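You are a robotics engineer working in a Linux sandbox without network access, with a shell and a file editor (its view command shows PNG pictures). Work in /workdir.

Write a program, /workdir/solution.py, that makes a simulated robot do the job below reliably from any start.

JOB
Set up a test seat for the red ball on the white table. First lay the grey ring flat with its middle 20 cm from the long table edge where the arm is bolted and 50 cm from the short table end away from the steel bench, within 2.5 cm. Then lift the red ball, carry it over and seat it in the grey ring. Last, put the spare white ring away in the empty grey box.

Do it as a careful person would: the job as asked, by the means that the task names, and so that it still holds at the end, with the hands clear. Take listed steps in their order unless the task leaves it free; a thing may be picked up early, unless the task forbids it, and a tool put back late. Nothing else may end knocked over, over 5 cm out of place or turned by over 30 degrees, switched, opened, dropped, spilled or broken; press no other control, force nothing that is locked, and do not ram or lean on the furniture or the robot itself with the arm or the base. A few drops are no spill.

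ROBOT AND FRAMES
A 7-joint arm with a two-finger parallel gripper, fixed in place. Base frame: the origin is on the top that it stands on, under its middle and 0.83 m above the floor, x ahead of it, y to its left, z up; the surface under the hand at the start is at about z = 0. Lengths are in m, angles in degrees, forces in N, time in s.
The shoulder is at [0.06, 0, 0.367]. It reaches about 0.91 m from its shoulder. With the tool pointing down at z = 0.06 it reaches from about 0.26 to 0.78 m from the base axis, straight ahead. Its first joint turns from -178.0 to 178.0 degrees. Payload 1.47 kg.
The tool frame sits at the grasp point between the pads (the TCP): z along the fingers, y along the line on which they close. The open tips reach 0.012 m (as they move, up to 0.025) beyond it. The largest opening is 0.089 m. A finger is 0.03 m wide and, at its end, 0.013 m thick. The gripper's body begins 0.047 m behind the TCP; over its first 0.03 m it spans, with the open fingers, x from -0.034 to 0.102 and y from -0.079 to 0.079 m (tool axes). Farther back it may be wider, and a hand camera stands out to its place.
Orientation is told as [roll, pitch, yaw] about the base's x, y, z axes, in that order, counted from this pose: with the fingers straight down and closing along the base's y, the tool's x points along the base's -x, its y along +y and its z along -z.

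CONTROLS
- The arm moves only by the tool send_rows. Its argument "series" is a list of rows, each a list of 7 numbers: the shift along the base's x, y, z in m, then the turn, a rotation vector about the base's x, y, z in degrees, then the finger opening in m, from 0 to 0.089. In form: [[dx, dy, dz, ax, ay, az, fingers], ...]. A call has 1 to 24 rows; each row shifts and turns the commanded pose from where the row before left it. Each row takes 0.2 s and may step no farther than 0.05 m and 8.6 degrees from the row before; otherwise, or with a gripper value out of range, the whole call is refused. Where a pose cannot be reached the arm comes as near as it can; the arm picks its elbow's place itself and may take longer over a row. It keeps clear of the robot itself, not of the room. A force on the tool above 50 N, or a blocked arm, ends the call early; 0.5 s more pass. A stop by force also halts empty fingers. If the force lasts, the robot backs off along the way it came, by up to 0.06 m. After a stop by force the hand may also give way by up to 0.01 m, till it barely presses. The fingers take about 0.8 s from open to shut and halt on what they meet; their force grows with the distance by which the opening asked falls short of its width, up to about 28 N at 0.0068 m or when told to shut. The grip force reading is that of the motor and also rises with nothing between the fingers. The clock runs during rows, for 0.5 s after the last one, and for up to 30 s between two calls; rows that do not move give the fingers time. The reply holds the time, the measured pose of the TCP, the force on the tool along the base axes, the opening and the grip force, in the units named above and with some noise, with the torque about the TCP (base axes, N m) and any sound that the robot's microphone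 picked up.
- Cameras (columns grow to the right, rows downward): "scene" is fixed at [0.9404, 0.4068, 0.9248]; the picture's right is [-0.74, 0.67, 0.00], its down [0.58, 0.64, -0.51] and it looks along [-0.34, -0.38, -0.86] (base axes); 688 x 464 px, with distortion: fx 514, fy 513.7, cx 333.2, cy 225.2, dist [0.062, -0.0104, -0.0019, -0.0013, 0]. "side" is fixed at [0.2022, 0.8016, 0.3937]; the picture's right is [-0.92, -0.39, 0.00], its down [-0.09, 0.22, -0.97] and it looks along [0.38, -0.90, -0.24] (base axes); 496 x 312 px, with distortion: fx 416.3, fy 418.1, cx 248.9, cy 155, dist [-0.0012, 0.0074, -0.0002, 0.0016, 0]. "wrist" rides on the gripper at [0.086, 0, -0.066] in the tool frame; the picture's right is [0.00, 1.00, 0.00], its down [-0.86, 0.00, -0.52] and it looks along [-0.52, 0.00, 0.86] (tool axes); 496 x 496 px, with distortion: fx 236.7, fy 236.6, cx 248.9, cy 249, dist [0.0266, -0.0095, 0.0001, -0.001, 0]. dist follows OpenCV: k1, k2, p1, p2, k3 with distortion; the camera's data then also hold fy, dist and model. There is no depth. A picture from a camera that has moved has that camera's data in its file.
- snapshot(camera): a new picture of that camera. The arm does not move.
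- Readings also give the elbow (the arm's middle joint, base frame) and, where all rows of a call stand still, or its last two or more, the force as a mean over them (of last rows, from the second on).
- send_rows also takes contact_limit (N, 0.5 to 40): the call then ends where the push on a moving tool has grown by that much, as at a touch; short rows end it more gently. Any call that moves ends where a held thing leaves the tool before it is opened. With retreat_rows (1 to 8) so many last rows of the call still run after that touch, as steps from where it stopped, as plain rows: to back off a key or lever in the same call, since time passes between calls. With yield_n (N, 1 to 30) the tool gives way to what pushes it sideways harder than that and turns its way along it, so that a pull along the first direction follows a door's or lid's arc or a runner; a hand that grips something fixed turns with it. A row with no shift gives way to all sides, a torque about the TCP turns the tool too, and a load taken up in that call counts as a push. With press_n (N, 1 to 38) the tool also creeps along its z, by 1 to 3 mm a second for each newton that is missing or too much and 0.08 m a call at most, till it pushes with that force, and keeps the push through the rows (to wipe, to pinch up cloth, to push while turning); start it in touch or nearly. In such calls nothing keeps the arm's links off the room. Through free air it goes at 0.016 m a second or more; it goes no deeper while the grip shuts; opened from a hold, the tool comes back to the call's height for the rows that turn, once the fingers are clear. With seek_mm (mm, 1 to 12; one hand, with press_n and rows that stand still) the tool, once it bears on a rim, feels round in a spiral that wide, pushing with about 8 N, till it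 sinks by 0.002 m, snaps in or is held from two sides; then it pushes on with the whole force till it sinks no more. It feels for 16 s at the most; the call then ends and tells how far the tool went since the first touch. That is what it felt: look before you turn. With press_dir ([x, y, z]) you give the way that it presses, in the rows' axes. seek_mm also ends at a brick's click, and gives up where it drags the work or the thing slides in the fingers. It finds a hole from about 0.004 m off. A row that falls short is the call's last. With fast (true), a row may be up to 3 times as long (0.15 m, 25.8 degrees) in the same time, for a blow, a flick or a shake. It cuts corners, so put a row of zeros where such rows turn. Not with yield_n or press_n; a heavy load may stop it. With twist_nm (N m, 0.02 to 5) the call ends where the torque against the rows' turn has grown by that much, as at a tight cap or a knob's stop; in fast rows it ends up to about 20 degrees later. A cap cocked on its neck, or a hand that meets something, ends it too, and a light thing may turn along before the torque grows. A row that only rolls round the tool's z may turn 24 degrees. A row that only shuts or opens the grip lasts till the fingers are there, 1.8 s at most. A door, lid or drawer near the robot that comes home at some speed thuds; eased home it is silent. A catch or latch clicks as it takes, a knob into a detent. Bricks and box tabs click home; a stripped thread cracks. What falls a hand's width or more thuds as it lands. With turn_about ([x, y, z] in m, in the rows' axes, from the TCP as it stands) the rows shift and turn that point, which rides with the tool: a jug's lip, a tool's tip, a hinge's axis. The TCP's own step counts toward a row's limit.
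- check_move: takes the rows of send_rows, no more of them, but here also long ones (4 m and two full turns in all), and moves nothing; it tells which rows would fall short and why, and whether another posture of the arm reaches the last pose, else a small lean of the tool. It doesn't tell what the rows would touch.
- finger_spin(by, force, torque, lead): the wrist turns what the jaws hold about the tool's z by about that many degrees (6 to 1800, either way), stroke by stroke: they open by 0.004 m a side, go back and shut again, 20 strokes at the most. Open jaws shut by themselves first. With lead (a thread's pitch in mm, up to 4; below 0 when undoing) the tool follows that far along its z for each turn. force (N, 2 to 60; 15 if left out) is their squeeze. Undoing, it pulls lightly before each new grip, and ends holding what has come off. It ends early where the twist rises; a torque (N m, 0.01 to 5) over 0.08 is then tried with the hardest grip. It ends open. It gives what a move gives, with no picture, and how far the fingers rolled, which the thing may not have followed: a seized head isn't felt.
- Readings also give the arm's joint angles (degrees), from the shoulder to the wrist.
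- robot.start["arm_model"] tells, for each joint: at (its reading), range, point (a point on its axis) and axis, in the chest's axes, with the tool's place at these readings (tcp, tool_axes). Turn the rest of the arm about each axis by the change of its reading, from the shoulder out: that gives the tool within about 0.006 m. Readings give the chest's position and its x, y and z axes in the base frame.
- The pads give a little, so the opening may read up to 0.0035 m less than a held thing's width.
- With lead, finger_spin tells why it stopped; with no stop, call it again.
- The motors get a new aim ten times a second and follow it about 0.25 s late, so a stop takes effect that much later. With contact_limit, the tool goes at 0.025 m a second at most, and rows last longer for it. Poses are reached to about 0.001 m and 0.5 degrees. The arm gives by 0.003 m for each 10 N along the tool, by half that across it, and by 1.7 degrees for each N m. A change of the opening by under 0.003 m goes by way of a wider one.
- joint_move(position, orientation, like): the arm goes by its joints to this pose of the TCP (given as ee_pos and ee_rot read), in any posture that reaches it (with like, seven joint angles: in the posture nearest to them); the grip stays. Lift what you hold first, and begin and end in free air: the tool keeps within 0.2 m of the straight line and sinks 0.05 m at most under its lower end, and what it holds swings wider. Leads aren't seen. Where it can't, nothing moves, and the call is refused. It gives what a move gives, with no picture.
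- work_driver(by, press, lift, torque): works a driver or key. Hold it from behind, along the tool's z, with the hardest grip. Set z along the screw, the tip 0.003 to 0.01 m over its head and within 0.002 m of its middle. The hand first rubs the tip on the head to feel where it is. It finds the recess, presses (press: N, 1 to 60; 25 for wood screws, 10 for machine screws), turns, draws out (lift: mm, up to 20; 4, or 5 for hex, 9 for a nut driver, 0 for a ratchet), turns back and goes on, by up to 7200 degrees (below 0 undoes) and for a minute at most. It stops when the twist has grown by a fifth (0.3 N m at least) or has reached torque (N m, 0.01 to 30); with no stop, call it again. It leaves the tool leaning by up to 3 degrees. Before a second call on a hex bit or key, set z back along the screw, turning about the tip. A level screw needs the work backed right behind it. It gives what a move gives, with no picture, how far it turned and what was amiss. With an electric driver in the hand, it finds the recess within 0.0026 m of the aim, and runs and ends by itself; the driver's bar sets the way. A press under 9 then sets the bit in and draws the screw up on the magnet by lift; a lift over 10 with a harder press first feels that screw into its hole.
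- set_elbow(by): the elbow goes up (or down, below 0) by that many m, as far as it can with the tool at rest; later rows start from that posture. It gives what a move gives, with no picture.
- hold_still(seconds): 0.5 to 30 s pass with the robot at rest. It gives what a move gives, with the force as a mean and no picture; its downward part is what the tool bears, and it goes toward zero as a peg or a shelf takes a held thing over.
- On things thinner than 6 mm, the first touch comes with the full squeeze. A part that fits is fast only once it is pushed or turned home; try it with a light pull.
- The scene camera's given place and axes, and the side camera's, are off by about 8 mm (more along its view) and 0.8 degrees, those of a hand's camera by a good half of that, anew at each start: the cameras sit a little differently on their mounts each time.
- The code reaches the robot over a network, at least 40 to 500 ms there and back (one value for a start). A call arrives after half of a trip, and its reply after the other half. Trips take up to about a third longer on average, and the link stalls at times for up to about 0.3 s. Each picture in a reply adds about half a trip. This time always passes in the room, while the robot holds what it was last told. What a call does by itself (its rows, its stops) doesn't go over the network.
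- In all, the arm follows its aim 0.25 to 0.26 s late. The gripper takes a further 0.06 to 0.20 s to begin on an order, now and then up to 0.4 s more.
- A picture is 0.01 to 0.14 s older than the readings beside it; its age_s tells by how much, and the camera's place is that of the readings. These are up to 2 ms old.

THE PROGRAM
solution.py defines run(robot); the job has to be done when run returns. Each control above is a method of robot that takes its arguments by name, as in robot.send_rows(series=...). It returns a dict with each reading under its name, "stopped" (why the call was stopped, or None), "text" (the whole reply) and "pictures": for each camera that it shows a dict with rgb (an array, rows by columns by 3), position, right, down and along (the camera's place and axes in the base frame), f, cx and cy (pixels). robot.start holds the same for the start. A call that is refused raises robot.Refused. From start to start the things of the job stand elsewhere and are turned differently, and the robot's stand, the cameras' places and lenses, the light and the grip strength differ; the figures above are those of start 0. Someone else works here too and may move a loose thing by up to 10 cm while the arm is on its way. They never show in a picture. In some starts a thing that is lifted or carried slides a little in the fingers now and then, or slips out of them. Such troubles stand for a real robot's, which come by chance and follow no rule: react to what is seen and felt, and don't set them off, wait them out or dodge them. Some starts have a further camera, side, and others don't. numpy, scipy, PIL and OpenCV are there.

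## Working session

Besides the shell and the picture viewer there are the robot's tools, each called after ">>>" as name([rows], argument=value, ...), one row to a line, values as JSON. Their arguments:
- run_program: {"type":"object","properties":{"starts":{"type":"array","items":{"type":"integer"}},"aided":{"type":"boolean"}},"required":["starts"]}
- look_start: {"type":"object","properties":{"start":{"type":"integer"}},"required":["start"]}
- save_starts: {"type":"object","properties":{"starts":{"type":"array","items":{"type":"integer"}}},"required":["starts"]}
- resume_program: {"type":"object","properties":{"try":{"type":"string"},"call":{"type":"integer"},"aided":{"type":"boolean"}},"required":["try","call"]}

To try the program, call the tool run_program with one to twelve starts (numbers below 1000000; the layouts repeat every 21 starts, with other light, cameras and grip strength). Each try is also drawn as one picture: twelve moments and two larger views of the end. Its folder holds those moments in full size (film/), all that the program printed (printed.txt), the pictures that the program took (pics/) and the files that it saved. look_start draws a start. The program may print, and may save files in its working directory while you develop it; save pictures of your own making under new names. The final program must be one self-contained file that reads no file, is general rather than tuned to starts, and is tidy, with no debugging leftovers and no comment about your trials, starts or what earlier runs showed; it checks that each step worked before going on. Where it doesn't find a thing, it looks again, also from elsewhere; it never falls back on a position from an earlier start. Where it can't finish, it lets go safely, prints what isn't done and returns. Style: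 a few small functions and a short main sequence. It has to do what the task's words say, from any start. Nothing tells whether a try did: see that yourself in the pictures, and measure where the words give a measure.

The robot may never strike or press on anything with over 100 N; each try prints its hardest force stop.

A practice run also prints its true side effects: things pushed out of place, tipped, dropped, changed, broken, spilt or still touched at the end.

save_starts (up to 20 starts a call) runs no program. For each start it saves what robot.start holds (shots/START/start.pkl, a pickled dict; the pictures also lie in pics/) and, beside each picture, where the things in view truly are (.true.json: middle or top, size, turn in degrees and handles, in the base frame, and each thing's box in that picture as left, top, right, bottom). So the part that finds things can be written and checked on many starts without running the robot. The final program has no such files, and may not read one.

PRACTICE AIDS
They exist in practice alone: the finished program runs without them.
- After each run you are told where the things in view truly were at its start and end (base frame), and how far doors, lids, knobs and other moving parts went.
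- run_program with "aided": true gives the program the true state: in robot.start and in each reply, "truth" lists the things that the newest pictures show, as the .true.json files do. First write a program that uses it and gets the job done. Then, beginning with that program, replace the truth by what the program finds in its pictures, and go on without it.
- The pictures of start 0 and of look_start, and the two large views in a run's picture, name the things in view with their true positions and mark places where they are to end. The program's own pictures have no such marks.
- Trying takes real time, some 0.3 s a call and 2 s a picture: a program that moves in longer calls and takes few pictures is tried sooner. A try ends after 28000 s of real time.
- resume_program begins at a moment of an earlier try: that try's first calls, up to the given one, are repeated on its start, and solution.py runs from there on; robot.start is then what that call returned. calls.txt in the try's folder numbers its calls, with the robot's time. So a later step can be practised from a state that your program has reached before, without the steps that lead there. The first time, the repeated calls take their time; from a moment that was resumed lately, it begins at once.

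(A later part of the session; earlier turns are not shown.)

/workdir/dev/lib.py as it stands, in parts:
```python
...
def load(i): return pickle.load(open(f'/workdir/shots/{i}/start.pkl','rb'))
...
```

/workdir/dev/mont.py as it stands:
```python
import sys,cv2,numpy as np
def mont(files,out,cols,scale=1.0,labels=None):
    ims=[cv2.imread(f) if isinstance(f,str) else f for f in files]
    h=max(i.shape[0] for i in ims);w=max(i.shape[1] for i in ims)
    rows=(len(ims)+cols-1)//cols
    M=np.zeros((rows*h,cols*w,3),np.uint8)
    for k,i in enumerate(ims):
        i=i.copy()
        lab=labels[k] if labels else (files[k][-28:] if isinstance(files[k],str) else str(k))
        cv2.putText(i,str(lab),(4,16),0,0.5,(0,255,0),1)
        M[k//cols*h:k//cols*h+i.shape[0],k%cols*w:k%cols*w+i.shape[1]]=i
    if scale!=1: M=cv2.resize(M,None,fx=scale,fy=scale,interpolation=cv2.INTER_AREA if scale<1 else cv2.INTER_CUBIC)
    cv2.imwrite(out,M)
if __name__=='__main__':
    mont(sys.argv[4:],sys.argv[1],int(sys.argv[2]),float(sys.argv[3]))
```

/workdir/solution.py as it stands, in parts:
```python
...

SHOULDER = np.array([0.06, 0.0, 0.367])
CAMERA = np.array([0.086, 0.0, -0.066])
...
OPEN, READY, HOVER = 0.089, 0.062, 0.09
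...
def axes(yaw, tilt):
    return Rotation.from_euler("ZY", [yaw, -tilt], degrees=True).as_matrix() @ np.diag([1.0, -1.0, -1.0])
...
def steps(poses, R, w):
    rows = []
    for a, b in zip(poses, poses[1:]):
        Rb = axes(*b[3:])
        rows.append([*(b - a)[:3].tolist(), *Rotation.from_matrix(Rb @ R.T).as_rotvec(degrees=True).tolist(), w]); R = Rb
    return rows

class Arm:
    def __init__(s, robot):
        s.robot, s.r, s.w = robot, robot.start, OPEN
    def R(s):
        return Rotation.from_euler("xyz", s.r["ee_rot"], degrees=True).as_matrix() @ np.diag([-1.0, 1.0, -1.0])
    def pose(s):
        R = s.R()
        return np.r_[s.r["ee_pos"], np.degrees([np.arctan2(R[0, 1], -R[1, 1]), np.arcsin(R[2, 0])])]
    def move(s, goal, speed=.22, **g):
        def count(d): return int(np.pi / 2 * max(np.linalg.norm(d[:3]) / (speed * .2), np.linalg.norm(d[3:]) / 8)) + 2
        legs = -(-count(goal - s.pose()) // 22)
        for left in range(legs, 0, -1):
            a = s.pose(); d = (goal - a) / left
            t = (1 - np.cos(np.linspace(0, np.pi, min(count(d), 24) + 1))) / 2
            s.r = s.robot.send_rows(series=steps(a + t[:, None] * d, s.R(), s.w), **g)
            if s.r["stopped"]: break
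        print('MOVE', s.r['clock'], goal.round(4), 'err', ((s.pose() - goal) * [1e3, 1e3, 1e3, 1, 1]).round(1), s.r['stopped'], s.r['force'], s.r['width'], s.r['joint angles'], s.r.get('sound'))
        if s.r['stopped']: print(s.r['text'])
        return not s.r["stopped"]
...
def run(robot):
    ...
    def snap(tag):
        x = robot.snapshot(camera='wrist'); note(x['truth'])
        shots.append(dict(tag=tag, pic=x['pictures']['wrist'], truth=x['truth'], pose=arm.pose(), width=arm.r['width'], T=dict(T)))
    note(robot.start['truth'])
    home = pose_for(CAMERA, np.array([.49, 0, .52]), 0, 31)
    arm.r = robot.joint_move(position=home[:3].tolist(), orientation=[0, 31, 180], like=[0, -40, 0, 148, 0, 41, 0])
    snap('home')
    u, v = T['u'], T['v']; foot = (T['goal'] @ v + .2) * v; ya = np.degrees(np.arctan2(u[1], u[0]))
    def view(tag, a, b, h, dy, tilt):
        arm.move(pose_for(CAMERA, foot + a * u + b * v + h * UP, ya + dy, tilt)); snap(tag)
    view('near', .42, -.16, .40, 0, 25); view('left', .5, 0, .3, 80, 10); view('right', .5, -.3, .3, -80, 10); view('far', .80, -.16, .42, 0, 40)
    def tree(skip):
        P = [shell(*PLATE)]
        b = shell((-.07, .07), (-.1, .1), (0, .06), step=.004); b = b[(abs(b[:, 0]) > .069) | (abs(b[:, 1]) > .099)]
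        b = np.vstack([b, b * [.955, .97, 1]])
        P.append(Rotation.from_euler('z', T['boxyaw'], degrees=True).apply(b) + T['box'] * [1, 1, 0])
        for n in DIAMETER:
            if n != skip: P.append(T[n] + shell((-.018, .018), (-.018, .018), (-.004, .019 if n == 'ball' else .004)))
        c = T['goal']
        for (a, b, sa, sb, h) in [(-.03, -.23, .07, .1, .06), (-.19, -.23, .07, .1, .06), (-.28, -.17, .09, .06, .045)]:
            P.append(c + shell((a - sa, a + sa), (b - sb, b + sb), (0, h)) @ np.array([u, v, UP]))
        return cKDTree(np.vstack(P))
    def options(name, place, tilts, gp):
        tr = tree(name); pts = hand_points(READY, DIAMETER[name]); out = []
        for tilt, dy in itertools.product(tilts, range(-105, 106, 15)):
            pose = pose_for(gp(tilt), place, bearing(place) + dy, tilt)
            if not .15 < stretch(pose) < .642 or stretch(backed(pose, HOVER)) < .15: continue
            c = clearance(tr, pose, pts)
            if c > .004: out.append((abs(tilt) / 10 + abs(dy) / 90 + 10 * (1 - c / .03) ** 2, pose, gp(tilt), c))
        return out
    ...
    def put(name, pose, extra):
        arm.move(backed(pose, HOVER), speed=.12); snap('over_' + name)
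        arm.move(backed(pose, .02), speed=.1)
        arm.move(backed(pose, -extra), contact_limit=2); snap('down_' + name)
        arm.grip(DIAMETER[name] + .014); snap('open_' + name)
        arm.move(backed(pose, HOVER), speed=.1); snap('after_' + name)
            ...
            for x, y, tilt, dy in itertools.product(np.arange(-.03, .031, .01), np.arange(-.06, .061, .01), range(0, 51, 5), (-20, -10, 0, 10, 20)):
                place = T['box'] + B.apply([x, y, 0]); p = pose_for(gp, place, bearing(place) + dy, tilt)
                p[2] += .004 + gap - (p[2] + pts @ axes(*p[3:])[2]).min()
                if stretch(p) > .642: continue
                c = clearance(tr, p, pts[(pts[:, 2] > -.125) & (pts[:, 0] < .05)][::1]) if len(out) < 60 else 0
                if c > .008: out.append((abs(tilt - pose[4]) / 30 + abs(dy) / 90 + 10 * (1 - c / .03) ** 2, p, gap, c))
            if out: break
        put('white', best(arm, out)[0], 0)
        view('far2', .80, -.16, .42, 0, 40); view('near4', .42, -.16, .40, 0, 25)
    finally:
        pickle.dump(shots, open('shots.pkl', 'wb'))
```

>>> run_program(starts=[0,14], aided=true)

```text
start 0: the program crashed; ended at 64 s after 47 calls; force stops 0; side effects: ball is still touched; picture: runs/005_start0/film.png
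truly, at the start (base frame, m): ball seat middle [0.721, 0.076, 0.004], turned 2.0 degrees; front strip of the white table top [0.37, 0.03, 0.0], turned 180.0 degrees; test ball middle [0.42, 0.1, 0.019], turned -18.0 degrees; grey ball seat top [0.721, 0.076, 0.005], turned 2.0 degrees; ball seat middle [0.276, 0.008, 0.004], turned -142.0 degrees; spare box top [0.902, 0.021, 0.004], turned -165.0 degrees; test ball middle [0.38, -0.18, 0.023], turned 180.0 degrees; hose fitting middle [0.54, -0.21, 0.016], turned -157.0 degrees; test ball middle [0.32, -0.18, 0.023], turned 180.0 degrees; hose fitting middle [0.54, -0.25, 0.016], turned -111.0 degrees; hose fitting middle [0.6, -0.21, 0.016], turned 180.0 degrees; ball tray middle [0.32, -0.21, 0.005], turned 180.0 degrees; parts box middle [0.57, -0.27, 0.03], turned 179.0 degrees; hose fitting middle [0.54, -0.29, 0.016], turned -65.0 degrees; test ball middle [0.26, -0.18, 0.023], turned 180.0 degrees; hose fitting middle [0.6, -0.25, 0.016], turned -134.0 degrees
truly, at the end (base frame, m): ball seat middle [0.6, -0.04, 0.004], turned -38.0 degrees; front strip of the white table top [0.37, 0.03, 0.0], turned 180.0 degrees; test ball middle [0.42, 0.1, 0.109], turned -17.0 degrees; grey ball seat top [0.6, -0.04, 0.005], turned -38.0 degrees; ball seat middle [0.276, 0.008, 0.004], turned -142.0 degrees; spare box top [0.902, 0.021, 0.004], turned -165.0 degrees; test ball middle [0.38, -0.18, 0.023], turned 180.0 degrees; test ball middle [0.32, -0.18, 0.023], turned 180.0 degrees; test ball middle [0.26, -0.18, 0.023], turned 180.0 degrees; ball tray middle [0.32, -0.21, 0.005], turned 180.0 degrees; hose fitting middle [0.54, -0.21, 0.016], turned -157.0 degrees; hose fitting middle [0.6, -0.21, 0.016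], turned 180.0 degrees; hose fitting middle [0.54, -0.25, 0.016], turned -111.0 degrees; hose fitting middle [0.6, -0.25, 0.016], turned -134.0 degrees; puck middle [0.14, -0.18, 0.014], turned 180.0 degrees; parts box middle [0.57, -0.27, 0.03], turned 179.0 degrees
 commanded pose now lies on the row's line, as far along as the tool got [0.1, 0.2, 0.2] 0.0421 [-7.3, 43.8, 3.0, 109.3, -4.9, 26.8, 3.5] None
clock: 43.9
ee_pos: [0.5995, -0.0399, 0.025]
ee_rot: [0.1, 0.1, 175.7]
force: [0.1, 0.2, 0.2]
ft_torque: [-0.04, 0.0, 0.0]
width: 0.0421
gripper_force: 27.6
joint angles: [-7.3, 43.8, 3.0, 109.3, -4.9, 26.8, 3.5]
elbow: [0.2987, -0.028, 0.5406]
joints allow a turn about the tool's z of: [210.0, -210.0]
chest position: [0.0, -0.0001, 0.3669]
chest axes: [[1.0, 0.0, 0.0], [0.0, 1.0, 0.0], [0.0, 0.0, 1.0]]
stopped in row 2: the force on the tool changed by as much as was asked; the commanded pose now lies on the row's line, as far along as the tool got
GRIP 0.056 0.0558 0.1 [0.0, 0.3, -0.5] [0.5994, -0.0399, 0.0249] None
MOVE 47.9 [ 0.6    -0.04    0.115  -4.2364  0.    ] err [ 0.7 -0.2  0.3 -0.1 -0.1] None [-0.2, -0.1, 0.1] 0.0558 [-8.4, 31.7, 4.3, 111.3, -3.5, 37.1, 2.3] None
MOVE 51.0 [ 0.37   -0.      0.3038 -0.     25.    ] err [-0.2  0.2 -0.3 -0.1  0. ] None [-0.1, 0.4, 1.3] 0.0558 [-3.9, -53.3, 4.9, 170.6, 6.2, 37.6, -4.2] None
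GRIP 0.062 0.0621 0.1 [-0.4, 0.0, -0.3] [0.3699, 0.0002, 0.3034] None
PLAN 0.0 [ 0.42   0.1    0.03  15.524  0.   ] [array([0.        , 0.        , 0.01138327]), np.float64(0.03)] stretch 0.311
MOVE 56.2 [ 0.42    0.1     0.1204 15.5241  0.    ] err [-0.5  0.1 -1.3  0.2 -0.1] None [0.8, 0.0, 0.8] 0.0621 [1.7, 7.9, 13.1, 149.1, -3.9, 23.3, 2.6] None
MOVE 57.6 [ 0.42    0.1     0.0654 15.5241  0.    ] err [0.6 0.4 1.2 0.1 0.1] None [-0.4, 0.1, 0.5] 0.0621 [5.2, 18.8, 8.2, 147.8, -11.7, 13.8, 8.7] None
MOVE 59.8 [ 0.42    0.1     0.0304 15.5241  0.    ] err [-0.7 -0.3  0.   0.1 -0. ] None [0.7, -0.3, -0.8] 0.0621 [8.7, 26.3, 4.0, 146.2, -14.6, 7.7, 11.1] None
GRIP 0 0.0376 27.7 [-0.4, 0.4, 0.9] [0.4197, 0.0995, 0.0305] None
MOVE 64.3 [ 0.42    0.1     0.1204 15.5241  0.    ] err [-0.4  0.2 -0.3  0.2 -0.1] None [-0.3, 0.6, 0.0] 0.0376 [0.6, 7.8, 14.2, 149.0, -4.1, 23.6, 2.8] None
Traceback (most recent call last):
  File "solution.py", line 151, in run
    put('ball', best(arm, options('ball', T['grey'] + .02 * UP, [0], lambda t: gp))[0], .002)
                ~~~~~~~~~~~~~~~~~~~~~~~~~~~~~~~~~~~~~~~~~~~~~~~~~~~~~~~~~~~~~~~~~~~^^^
TypeError: 'NoneType' object is not subscriptable

start 14: the program crashed; ended at 62 s after 48 calls; force stops 0; side effects: ball is still touched; picture: runs/005_start14/film.png
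truly, at the start (base frame, m): ball seat middle [0.849, -0.02, 0.004], turned 39.0 degrees; front strip of the white table top [0.27, 0.03, 0.0], turned 180.0 degrees; test ball middle [0.416, 0.014, 0.019], turned -6.0 degrees; grey ball seat top [0.849, -0.02, 0.005], turned 39.0 degrees; ball seat middle [0.226, -0.037, 0.004], turned 52.0 degrees; spare box top [0.905, -0.172, 0.004], turned 75.0 degrees; hose fitting middle [0.44, -0.25, 0.016], turned -111.0 degrees; hose fitting middle [0.44, -0.21, 0.016], turned -157.0 degrees; parts box middle [0.47, -0.27, 0.03], turned 179.0 degrees; hose fitting middle [0.44, -0.29, 0.016], turned -65.0 degrees; hose fitting middle [0.5, -0.25, 0.016], turned -134.0 degrees; hose fitting middle [0.5, -0.21, 0.016], turned 180.0 degrees; hose fitting middle [0.44, -0.33, 0.016], turned -19.0 degrees; hose fitting middle [0.5, -0.29, 0.016], turned -88.0 degrees; test ball middle [0.28, -0.18, 0.023], turned 180.0 degrees; hose fitting middle [0.5, -0.33, 0.016], turned -42.0 degrees
truly, at the end (base frame, m): ball seat middle [0.5, -0.041, 0.004], turned 51.0 degrees; front strip of the white table top [0.27, 0.03, 0.0], turned 180.0 degrees; test ball middle [0.416, 0.013, 0.11], turned -6.0 degrees; grey ball seat top [0.5, -0.041, 0.005], turned 51.0 degrees; ball seat middle [0.226, -0.037, 0.004], turned 52.0 degrees; spare box top [0.905, -0.172, 0.004], turned 75.0 degrees; test ball middle [0.28, -0.18, 0.023], turned 180.0 degrees; test ball middle [0.22, -0.18, 0.023], turned 180.0 degrees; hose fitting middle [0.5, -0.25, 0.016], turned -134.0 degrees; parts box middle [0.47, -0.27, 0.03], turned 179.0 degrees; ball tray middle [0.22, -0.21, 0.005], turned 180.0 degrees; hose fitting middle [0.5, -0.29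, 0.016], turned -88.0 degrees; test ball middle [0.16, -0.18, 0.023], turned 180.0 degrees; slot nut middle [0.61, -0.25, 0.008], turned -111.0 degrees; hose fitting middle [0.5, -0.33, 0.016], turned -42.0 degrees; parts box middle [0.64, -0.27, 0.03], turned -179.0 degrees
-0.01      ,  0.        ,  0.02381366]), np.float64(0.023322736070744216)] stretch 0.294
MOVE 40.0 [ 4.46400e-01 -2.03000e-02  1.03000e-01 -2.01944e+01  3.50000e+01] err [-0.5  0.7 -0.2 -0.4  0.1] None [0.5, 0.2, -0.2] 0.0413 [54.4, 32.7, -47.2, 165.5, -3.4, -37.9, 41.9] None
MOVE 42.0 [ 4.84100e-01 -3.42000e-02  4.56000e-02 -2.01944e+01  3.50000e+01] err [ 0.1 -0.1 -0.7  0.1  0.3] None [-0.1, -0.4, -0.3] 0.0413 [40.8, 49.3, -38.2, 153.1, -8.5, -45.0, 48.7] None
MOVE 43.4 [ 4.95400e-01 -3.83000e-02  2.84000e-02 -2.01944e+01  3.50000e+01] err [-0.2 -1.1 -0.   0.1  0. ] None [0.3, 0.6, -1.3] 0.0413 [38.6, 52.8, -36.8, 149.4, -8.4, -44.5, 49.0] None
GRIP 0.056 0.0566 0.0 [0.9, 0.6, -0.1] [0.4951, -0.0394, 0.0283] None
MOVE 47.3 [ 4.46400e-01 -2.03000e-02  1.03000e-01 -2.01944e+01  3.50000e+01] err [ 0.3  0.5 -0.1  0.1 -0.2] None [-0.2, 0.1, 0.6] 0.0566 [53.9, 32.9, -48.0, 165.3, -5.9, -38.3, 42.9] None
MOVE 50.2 [ 0.37   -0.      0.3038 -0.     25.    ] err [-0.3 -0.7  0.5  0.1  0.1] None [0.8, 0.4, -0.4] 0.0566 [166.1, 54.7, -163.8, 170.0, 21.6, 39.9, -15.3] None
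GRIP 0.062 0.0625 0.0 [-0.1, 0.1, -0.2] [0.3697, -0.0008, 0.3041] None
PLAN 0.0 [0.416 0.014 0.03  2.252 0.   ] [array([0.        , 0.        , 0.01138327]), np.float64(0.03)] stretch 0.294
MOVE 54.8 [0.416  0.014  0.1204 2.252  0.    ] err [ 1.3  1.1 -0.2 -0.2 -0.1] None [0.1, 0.5, -0.5] 0.0625 [128.0, -9.0, -128.6, 151.8, -17.9, 23.7, 13.4] None
MOVE 56.0 [0.416  0.014  0.0654 2.252  0.    ] err [-1.6 -1.4 -0.1 -0.2 -0.1] None [0.3, -0.3, 0.0] 0.0625 [142.6, -21.2, -148.5, 149.1, -41.7, 16.7, 30.8] None
MOVE 58.0 [0.416  0.014  0.0304 2.252  0.    ] err [ 0.3  1.  -0.7  0.3 -0.1] None [-0.2, 0.5, -0.6] 0.0625 [147.3, -29.6, -155.3, 144.8, -56.8, 14.3, 42.5] None
GRIP 0 0.0374 28.0 [-0.8, 0.6, 1.1] [0.4163, 0.0152, 0.0297] None
MOVE 62.2 [0.416  0.014  0.1204 2.252  0.    ] err [ 0.7 -1.7  0.3 -0.1  0.1] None [0.9, -0.2, 0.0] 0.0374 [115.7, -12.1, -118.2, 151.5, -25.5, 24.8, 18.2] None
Traceback (most recent call last):
  File "solution.py", line 151, in run
    put('ball', best(arm, options('ball', T['grey'] + .02 * UP, [0], lambda t: gp))[0], .002)
                ~~~~~~~~~~~~~~~~~~~~~~~~~~~~~~~~~~~~~~~~~~~~~~~~~~~~~~~~~~~~~~~~~~~^^^
TypeError: 'NoneType' object is not subscriptable
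```

```bash
cd /workdir; sed -i 's/^SHOULDER = /np.set_printoptions(suppress=True, linewidth=200)\nSHOULDER = /' solution.py; grep -E "^(MOVE|GRIP|PLAN|NO)" runs/005_start14/printed.txt | cut -c1-220 | head -18; grep -E "^(MOVE|GRIP|PLAN|NO)" runs/005_start0/printed.txt | cut -c1-220 | head -16; cat > dev/shots.py <<'E'
import pickle,sys,cv2
sys.path.insert(0,'/workdir/dev')
from mont import mont
sh=pickle.load(open(sys.argv[1]+'/shots.pkl','rb'))
if len(sys.argv)>3: sh=[s for s in sh if any(s['tag'].startswith(k) for k in sys.argv[3:])]
mont([s['pic']['rgb'][:,:,::-1] for s in sh],'/workdir/dev/m0.png',6,float(sys.argv[2]),[s['tag'] for s in sh])
E
python3 dev/shots.py runs/005_start14 0.66
```

```text
MOVE 5.7 [ 0.37   -0.      0.3038 -0.     25.    ] err [-0.1  0.2  1.4  0.1  0.3] None [-0.9, -0.4, -0.2] 0.0887 [0.5, -53.5, -0.5, 170.7, -0.8, 37.5, 0.6] None
MOVE 9.7 [ 0.4873  0.0879  0.2201 80.     10.    ] err [-0.5 -0.7 -0.9 -0.2 -0.3] None [0.3, 0.5, 0.3] 0.0887 [36.2, 1.0, -27.9, 136.2, 14.9, 40.7, -82.7] None
MOVE 17.7 [ 4.873e-01 -6.790e-02  2.201e-01 -8.000e+01  1.000e+01] err [ 0.3  0.2  0.1 -0.3  0. ] None [0.1, 0.9, -0.3] 0.0887 [17.8, 0.7, -23.3, 136.3, -14.3, 41.3, 85.4] None
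MOVE 22.0 [ 0.7765 -0.      0.3142 -0.     40.    ] err [-0.1  0.5  0.1  0.   0. ] None [-0.1, -0.4, 0.4] 0.0887 [-3.6, 27.4, 3.7, 100.4, -5.7, 12.3, 4.2] None
GRIP 0.062 0.0621 0.1 [-0.5, -0.3, 0.4] [0.7763, 0.0003, 0.3142] None
PLAN 6.639 [ 8.4400e-01 -1.7000e-02  2.9000e-02 -3.1452e+01  3.5000e+01] [array([-0.01      ,  0.        ,  0.02381366]), np.float64(0.014110598389644258)] stretch 0.621
MOVE 25.8 [ 8.00300e-01  9.80000e-03  1.03000e-01 -3.14521e+01  3.50000e+01] err [-0.6 -0.9 -1.3  0.  -0.2] None [0.3, -0.5, -0.5] 0.0621 [24.2, 60.8, -27.7, 81.9, -3.2, 15.1, 49.4] None
MOVE 27.1 [ 8.27200e-01 -6.70000e-03  5.79000e-02 -3.14521e+01  3.50000e+01] err [ 0.4  0.3  1.9  0.1 -0.1] None [-0.1, -0.4, -1.4] 0.0621 [18.4, 70.9, -25.2, 68.8, -2.1, 16.3, 48.5] None
MOVE 29.2 [ 8.44300e-01 -1.71000e-02  2.92000e-02 -3.14521e+01  3.50000e+01] err [ 0.3 -0.6 -0.6 -0.   0.2] None [0.2, 0.0, 0.4] 0.0621 [14.7, 79.8, -24.8, 56.3, -1.8, 19.4, 48.6] None
GRIP 0 0.0413 27.6 [-1.0, 0.5, 0.3] [0.8444, -0.0177, 0.0284] None
MOVE 33.4 [ 8.00300e-01  9.80000e-03  1.03000e-01 -3.14521e+01  3.50000e+01] err [-0.6  0.7  0.2 -0.   0.2] None [0.8, -0.5, -0.4] 0.0413 [24.7, 60.7, -28.1, 82.3, -2.9, 14.6, 49.6] None
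PLAN 4.162 [ 4.9500e-01 -3.8000e-02  2.9000e-02 -2.0194e+01  3.5000e+01] [array([-0.01      ,  0.        ,  0.02381366]), np.float64(0.023322736070744216)] stretch 0.294
MOVE 40.0 [ 4.46400e-01 -2.03000e-02  1.03000e-01 -2.01944e+01  3.50000e+01] err [-0.5  0.7 -0.2 -0.4  0.1] None [0.5, 0.2, -0.2] 0.0413 [54.4, 32.7, -47.2, 165.5, -3.4, -37.9, 41.9] None
MOVE 42.0 [ 4.84100e-01 -3.42000e-02  4.56000e-02 -2.01944e+01  3.50000e+01] err [ 0.1 -0.1 -0.7  0.1  0.3] None [-0.1, -0.4, -0.3] 0.0413 [40.8, 49.3, -38.2, 153.1, -8.5, -45.0, 48.7] None
MOVE 43.4 [ 4.95400e-01 -3.83000e-02  2.84000e-02 -2.01944e+01  3.50000e+01] err [-0.2 -1.1 -0.   0.1  0. ] None [0.3, 0.6, -1.3] 0.0413 [38.6, 52.8, -36.8, 149.4, -8.4, -44.5, 49.0] None
GRIP 0.056 0.0566 0.0 [0.9, 0.6, -0.1] [0.4951, -0.0394, 0.0283] None
MOVE 47.3 [ 4.46400e-01 -2.03000e-02  1.03000e-01 -2.01944e+01  3.50000e+01] err [ 0.3  0.5 -0.1  0.1 -0.2] None [-0.2, 0.1, 0.6] 0.0566 [53.9, 32.9, -48.0, 165.3, -5.9, -38.3, 42.9] None
MOVE 50.2 [ 0.37   -0.      0.3038 -0.     25.    ] err [-0.3 -0.7  0.5  0.1  0.1] None [0.8, 0.4, -0.4] 0.0566 [166.1, 54.7, -163.8, 170.0, 21.6, 39.9, -15.3] None
MOVE 6.0 [ 0.37   -0.      0.3038 -0.     25.    ] err [-0.2  0.9  0.2 -0.2  0.4] None [-0.2, 0.5, -0.1] 0.0889 [0.0, -53.5, 0.2, 171.0, 0.2, 37.2, 0.1] None
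MOVE 10.4 [ 0.4873  0.0879  0.2201 80.     10.    ] err [-0.3 -0.4 -0.6  0.4 -0.5] None [0.0, -0.4, 0.9] 0.0889 [34.1, 1.2, -25.9, 135.9, 14.7, 41.1, -83.1] None
MOVE 18.6 [ 4.873e-01 -6.790e-02  2.201e-01 -8.000e+01  1.000e+01] err [ 0.  -0.5 -0.6 -0.1  0.1] None [0.5, -0.1, -0.3] 0.0889 [16.3, 0.7, -21.8, 136.4, -14.5, 41.2, 85.4] None
MOVE 23.0 [ 0.7765 -0.      0.3142 -0.     40.    ] err [ 0.7 -0.8  0.4 -0.2  0. ] None [0.1, 0.6, 0.1] 0.0889 [-4.5, 27.6, 4.6, 100.0, -6.2, 12.5, 4.7] None
GRIP 0.062 0.0623 0.1 [-0.7, -0.3, -1.2] [0.7771, -0.0013, 0.3141] None
PLAN 0.333 [7.2100e-01 7.6000e-02 2.5000e-02 3.6559e+01 0.0000e+00] [array([-0.        ,  0.        ,  0.02097495]), np.float64(0.03)] stretch 0.597
MOVE 28.4 [ 0.721   0.076   0.115  36.5589  0.    ] err [-0.9  1.   0.3  0.2  0. ] None [0.0, -0.5, 0.6] 0.0623 [-2.0, 54.0, 13.0, 72.6, -12.9, 54.8, -23.6] None
MOVE 29.8 [ 0.721   0.076   0.06   36.5589  0.    ] err [ 0.6 -0.2  0.1  0.2  0.1] None [0.8, 0.3, 1.0] 0.0623 [-1.4, 60.3, 12.0, 70.8, -13.5, 50.2, -23.5] None
MOVE 32.0 [7.21000e-01 7.60000e-02 2.50000e-02 3.65589e+01 0.00000e+00] err [-0.5  0.1 -0.5 -0.3  0. ] None [0.6, -0.3, -0.1] 0.0623 [-0.9, 64.5, 11.3, 69.0, -13.8, 47.7, -22.9] None
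GRIP 0 0.0421 27.8 [0.1, 0.5, -0.3] [0.7206, 0.0761, 0.0248] None
MOVE 36.5 [ 0.721   0.076   0.115  36.5589  0.    ] err [-0.1 -0.5  0.4  0.2  0. ] None [0.3, -0.4, 0.7] 0.0421 [-1.9, 54.0, 12.6, 72.5, -12.5, 54.8, -23.9] None
PLAN 0.0 [ 0.6   -0.04   0.025 -4.236  0.   ] [array([-0.        ,  0.        ,  0.02097495]), np.float64(0.03)] stretch 0.475
MOVE 39.9 [ 0.6    -0.04    0.115  -4.2364  0.    ] err [ 0.1  0.1 -0.2 -0.1 -0.1] None [-0.1, -0.4, 0.6] 0.0421 [-8.5, 31.7, 4.5, 111.4, -3.7, 37.1, 2.5] None
MOVE 42.1 [ 0.6    -0.04    0.045  -4.2364  0.    ] err [ 0.9  0.6 -0.9 -0.1  0.1] None [-0.8, 0.2, -0.3] 0.0421 [-7.4, 41.2, 3.3, 109.9, -4.8, 28.9, 3.5] None
MOVE 43.9 [ 0.6    -0.04    0.024  -4.2364  0.    ] err [-0.5  0.1  1.  -0.1  0.1] stopped in row 2: the force on the tool changed by as much as was asked; the commanded pose now lies on the row's line, as far along as t
GRIP 0.056 0.0558 0.1 [0.0, 0.3, -0.5] [0.5994, -0.0399, 0.0249] None
```

View /workdir/dev/m0.png

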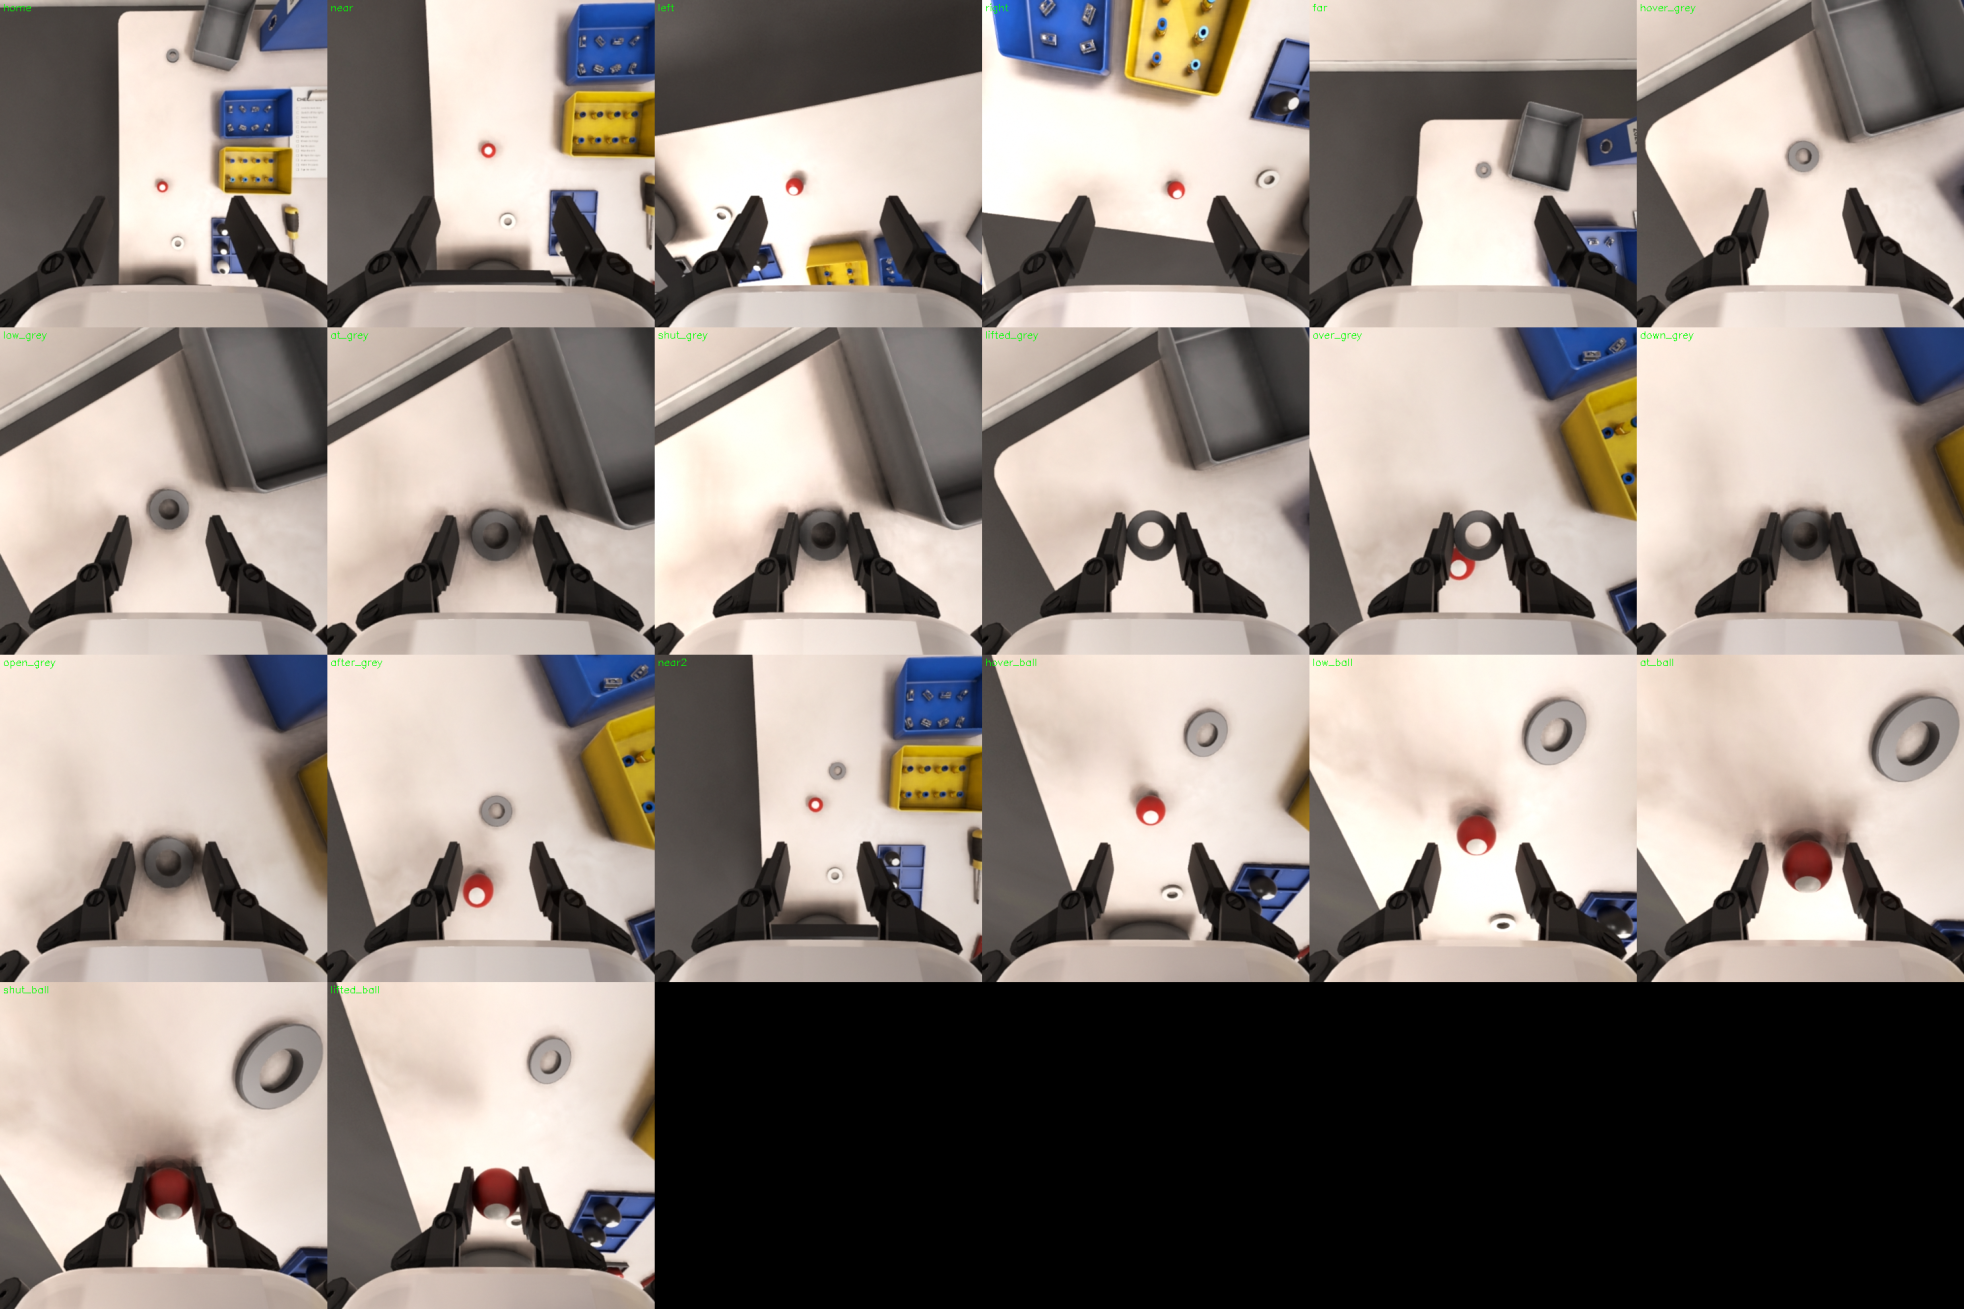

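```bash
cd /workdir; python3 - <<'E'
s=open('solution.py').read()
s=s.replace("s.robot, s.r, s.w = robot, robot.start, OPEN","s.robot, s.r, s.w, s.aim = robot, robot.start, OPEN, None")
s=s.replace("""            a = s.pose(); d = (goal - a) / left
""","""            a = s.pose() if s.aim is None else s.aim; d = (goal - a) / left
""")
s=s.replace("""steps(a + t[:, None] * d, s.R(), s.w), **g)
            if s.r["stopped"]: break""","""steps(a + t[:, None] * d, s.R() if s.aim is None else axes(*a[3:]), s.w), **g)
            s.aim = None if s.r["stopped"] else a + d
            if s.r["stopped"]: break""")
s=s.replace("""        if s.r['stopped']: print(s.r['text'])""","""        if s.r['stopped'] and 'as was asked' not in s.r['stopped']: print(s.r['text'])""")
s=s.replace("s.r['stopped'], s.r['force'], s.r['width'], s.r['joint angles'], s.r.get('sound'))","str(s.r['stopped'])[:60], s.r['force'], s.r['width'], s.r['joint angles'], [l for l in s.r['text'].split('\\n') if 'sound' in l or 'hear' in l])")
s=s.replace("if n != skip:","if n != skip and not (n == 'grey' and skip == 'ball' and T.get('seating')):")
s=s.replace("        put('ball', best","        T['seating'] = True\n        put('ball', best")
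s=s.replace("10 * (1 - c / .03) ** 2, pose","10 * (1 - min(c, .022) / .022) ** 2, pose")
s=s.replace("ya + dy, tilt)); snap(tag)","""ya + dy, tilt))
        if abs(arm.r['joint angles'][2]) > 50:
            arm.r = robot.joint_move(position=arm.r['ee_pos'], orientation=arm.r['ee_rot'], like=[ya, -30, 0, 140, 0, 41, 0]); arm.aim = None
            print('RESET', arm.r['joint angles'], arm.r['clock'])
        snap(tag)""")
s=s.replace("view('near', .42, -.16, .40, 0, 25); view('left', .5, 0, .3, 80, 10); view('right', .5, -.3, .3, -80, 10);","view('near', .45, -.16, .42, 0, 20); view('left', .5, 0, .3, 70, 10); view('right', .5, -.3, .3, -70, 10);")
s=s.replace(".42, -.16, .40, 0, 25",".45, -.16, .42, 0, 20").replace("view('far', .80, -.16, .42, 0, 40)","view('far', .80, -.16, .42, 0, 31)").replace("view('far2', .80, -.16, .42, 0, 40)","view('far2', .80, -.16, .42, 0, 31)")
open('solution.py','w').write(s)
E
cat > dev/log.sh <<'E'
for d in "$@"; do echo "== $d"; grep -E "^(PLAN|NO|RESET|GRIP 0 |Trace|.*Error)|stopped|sound" $d/printed.txt | cut -c1-200; done
E
```

```text
(no output)
```

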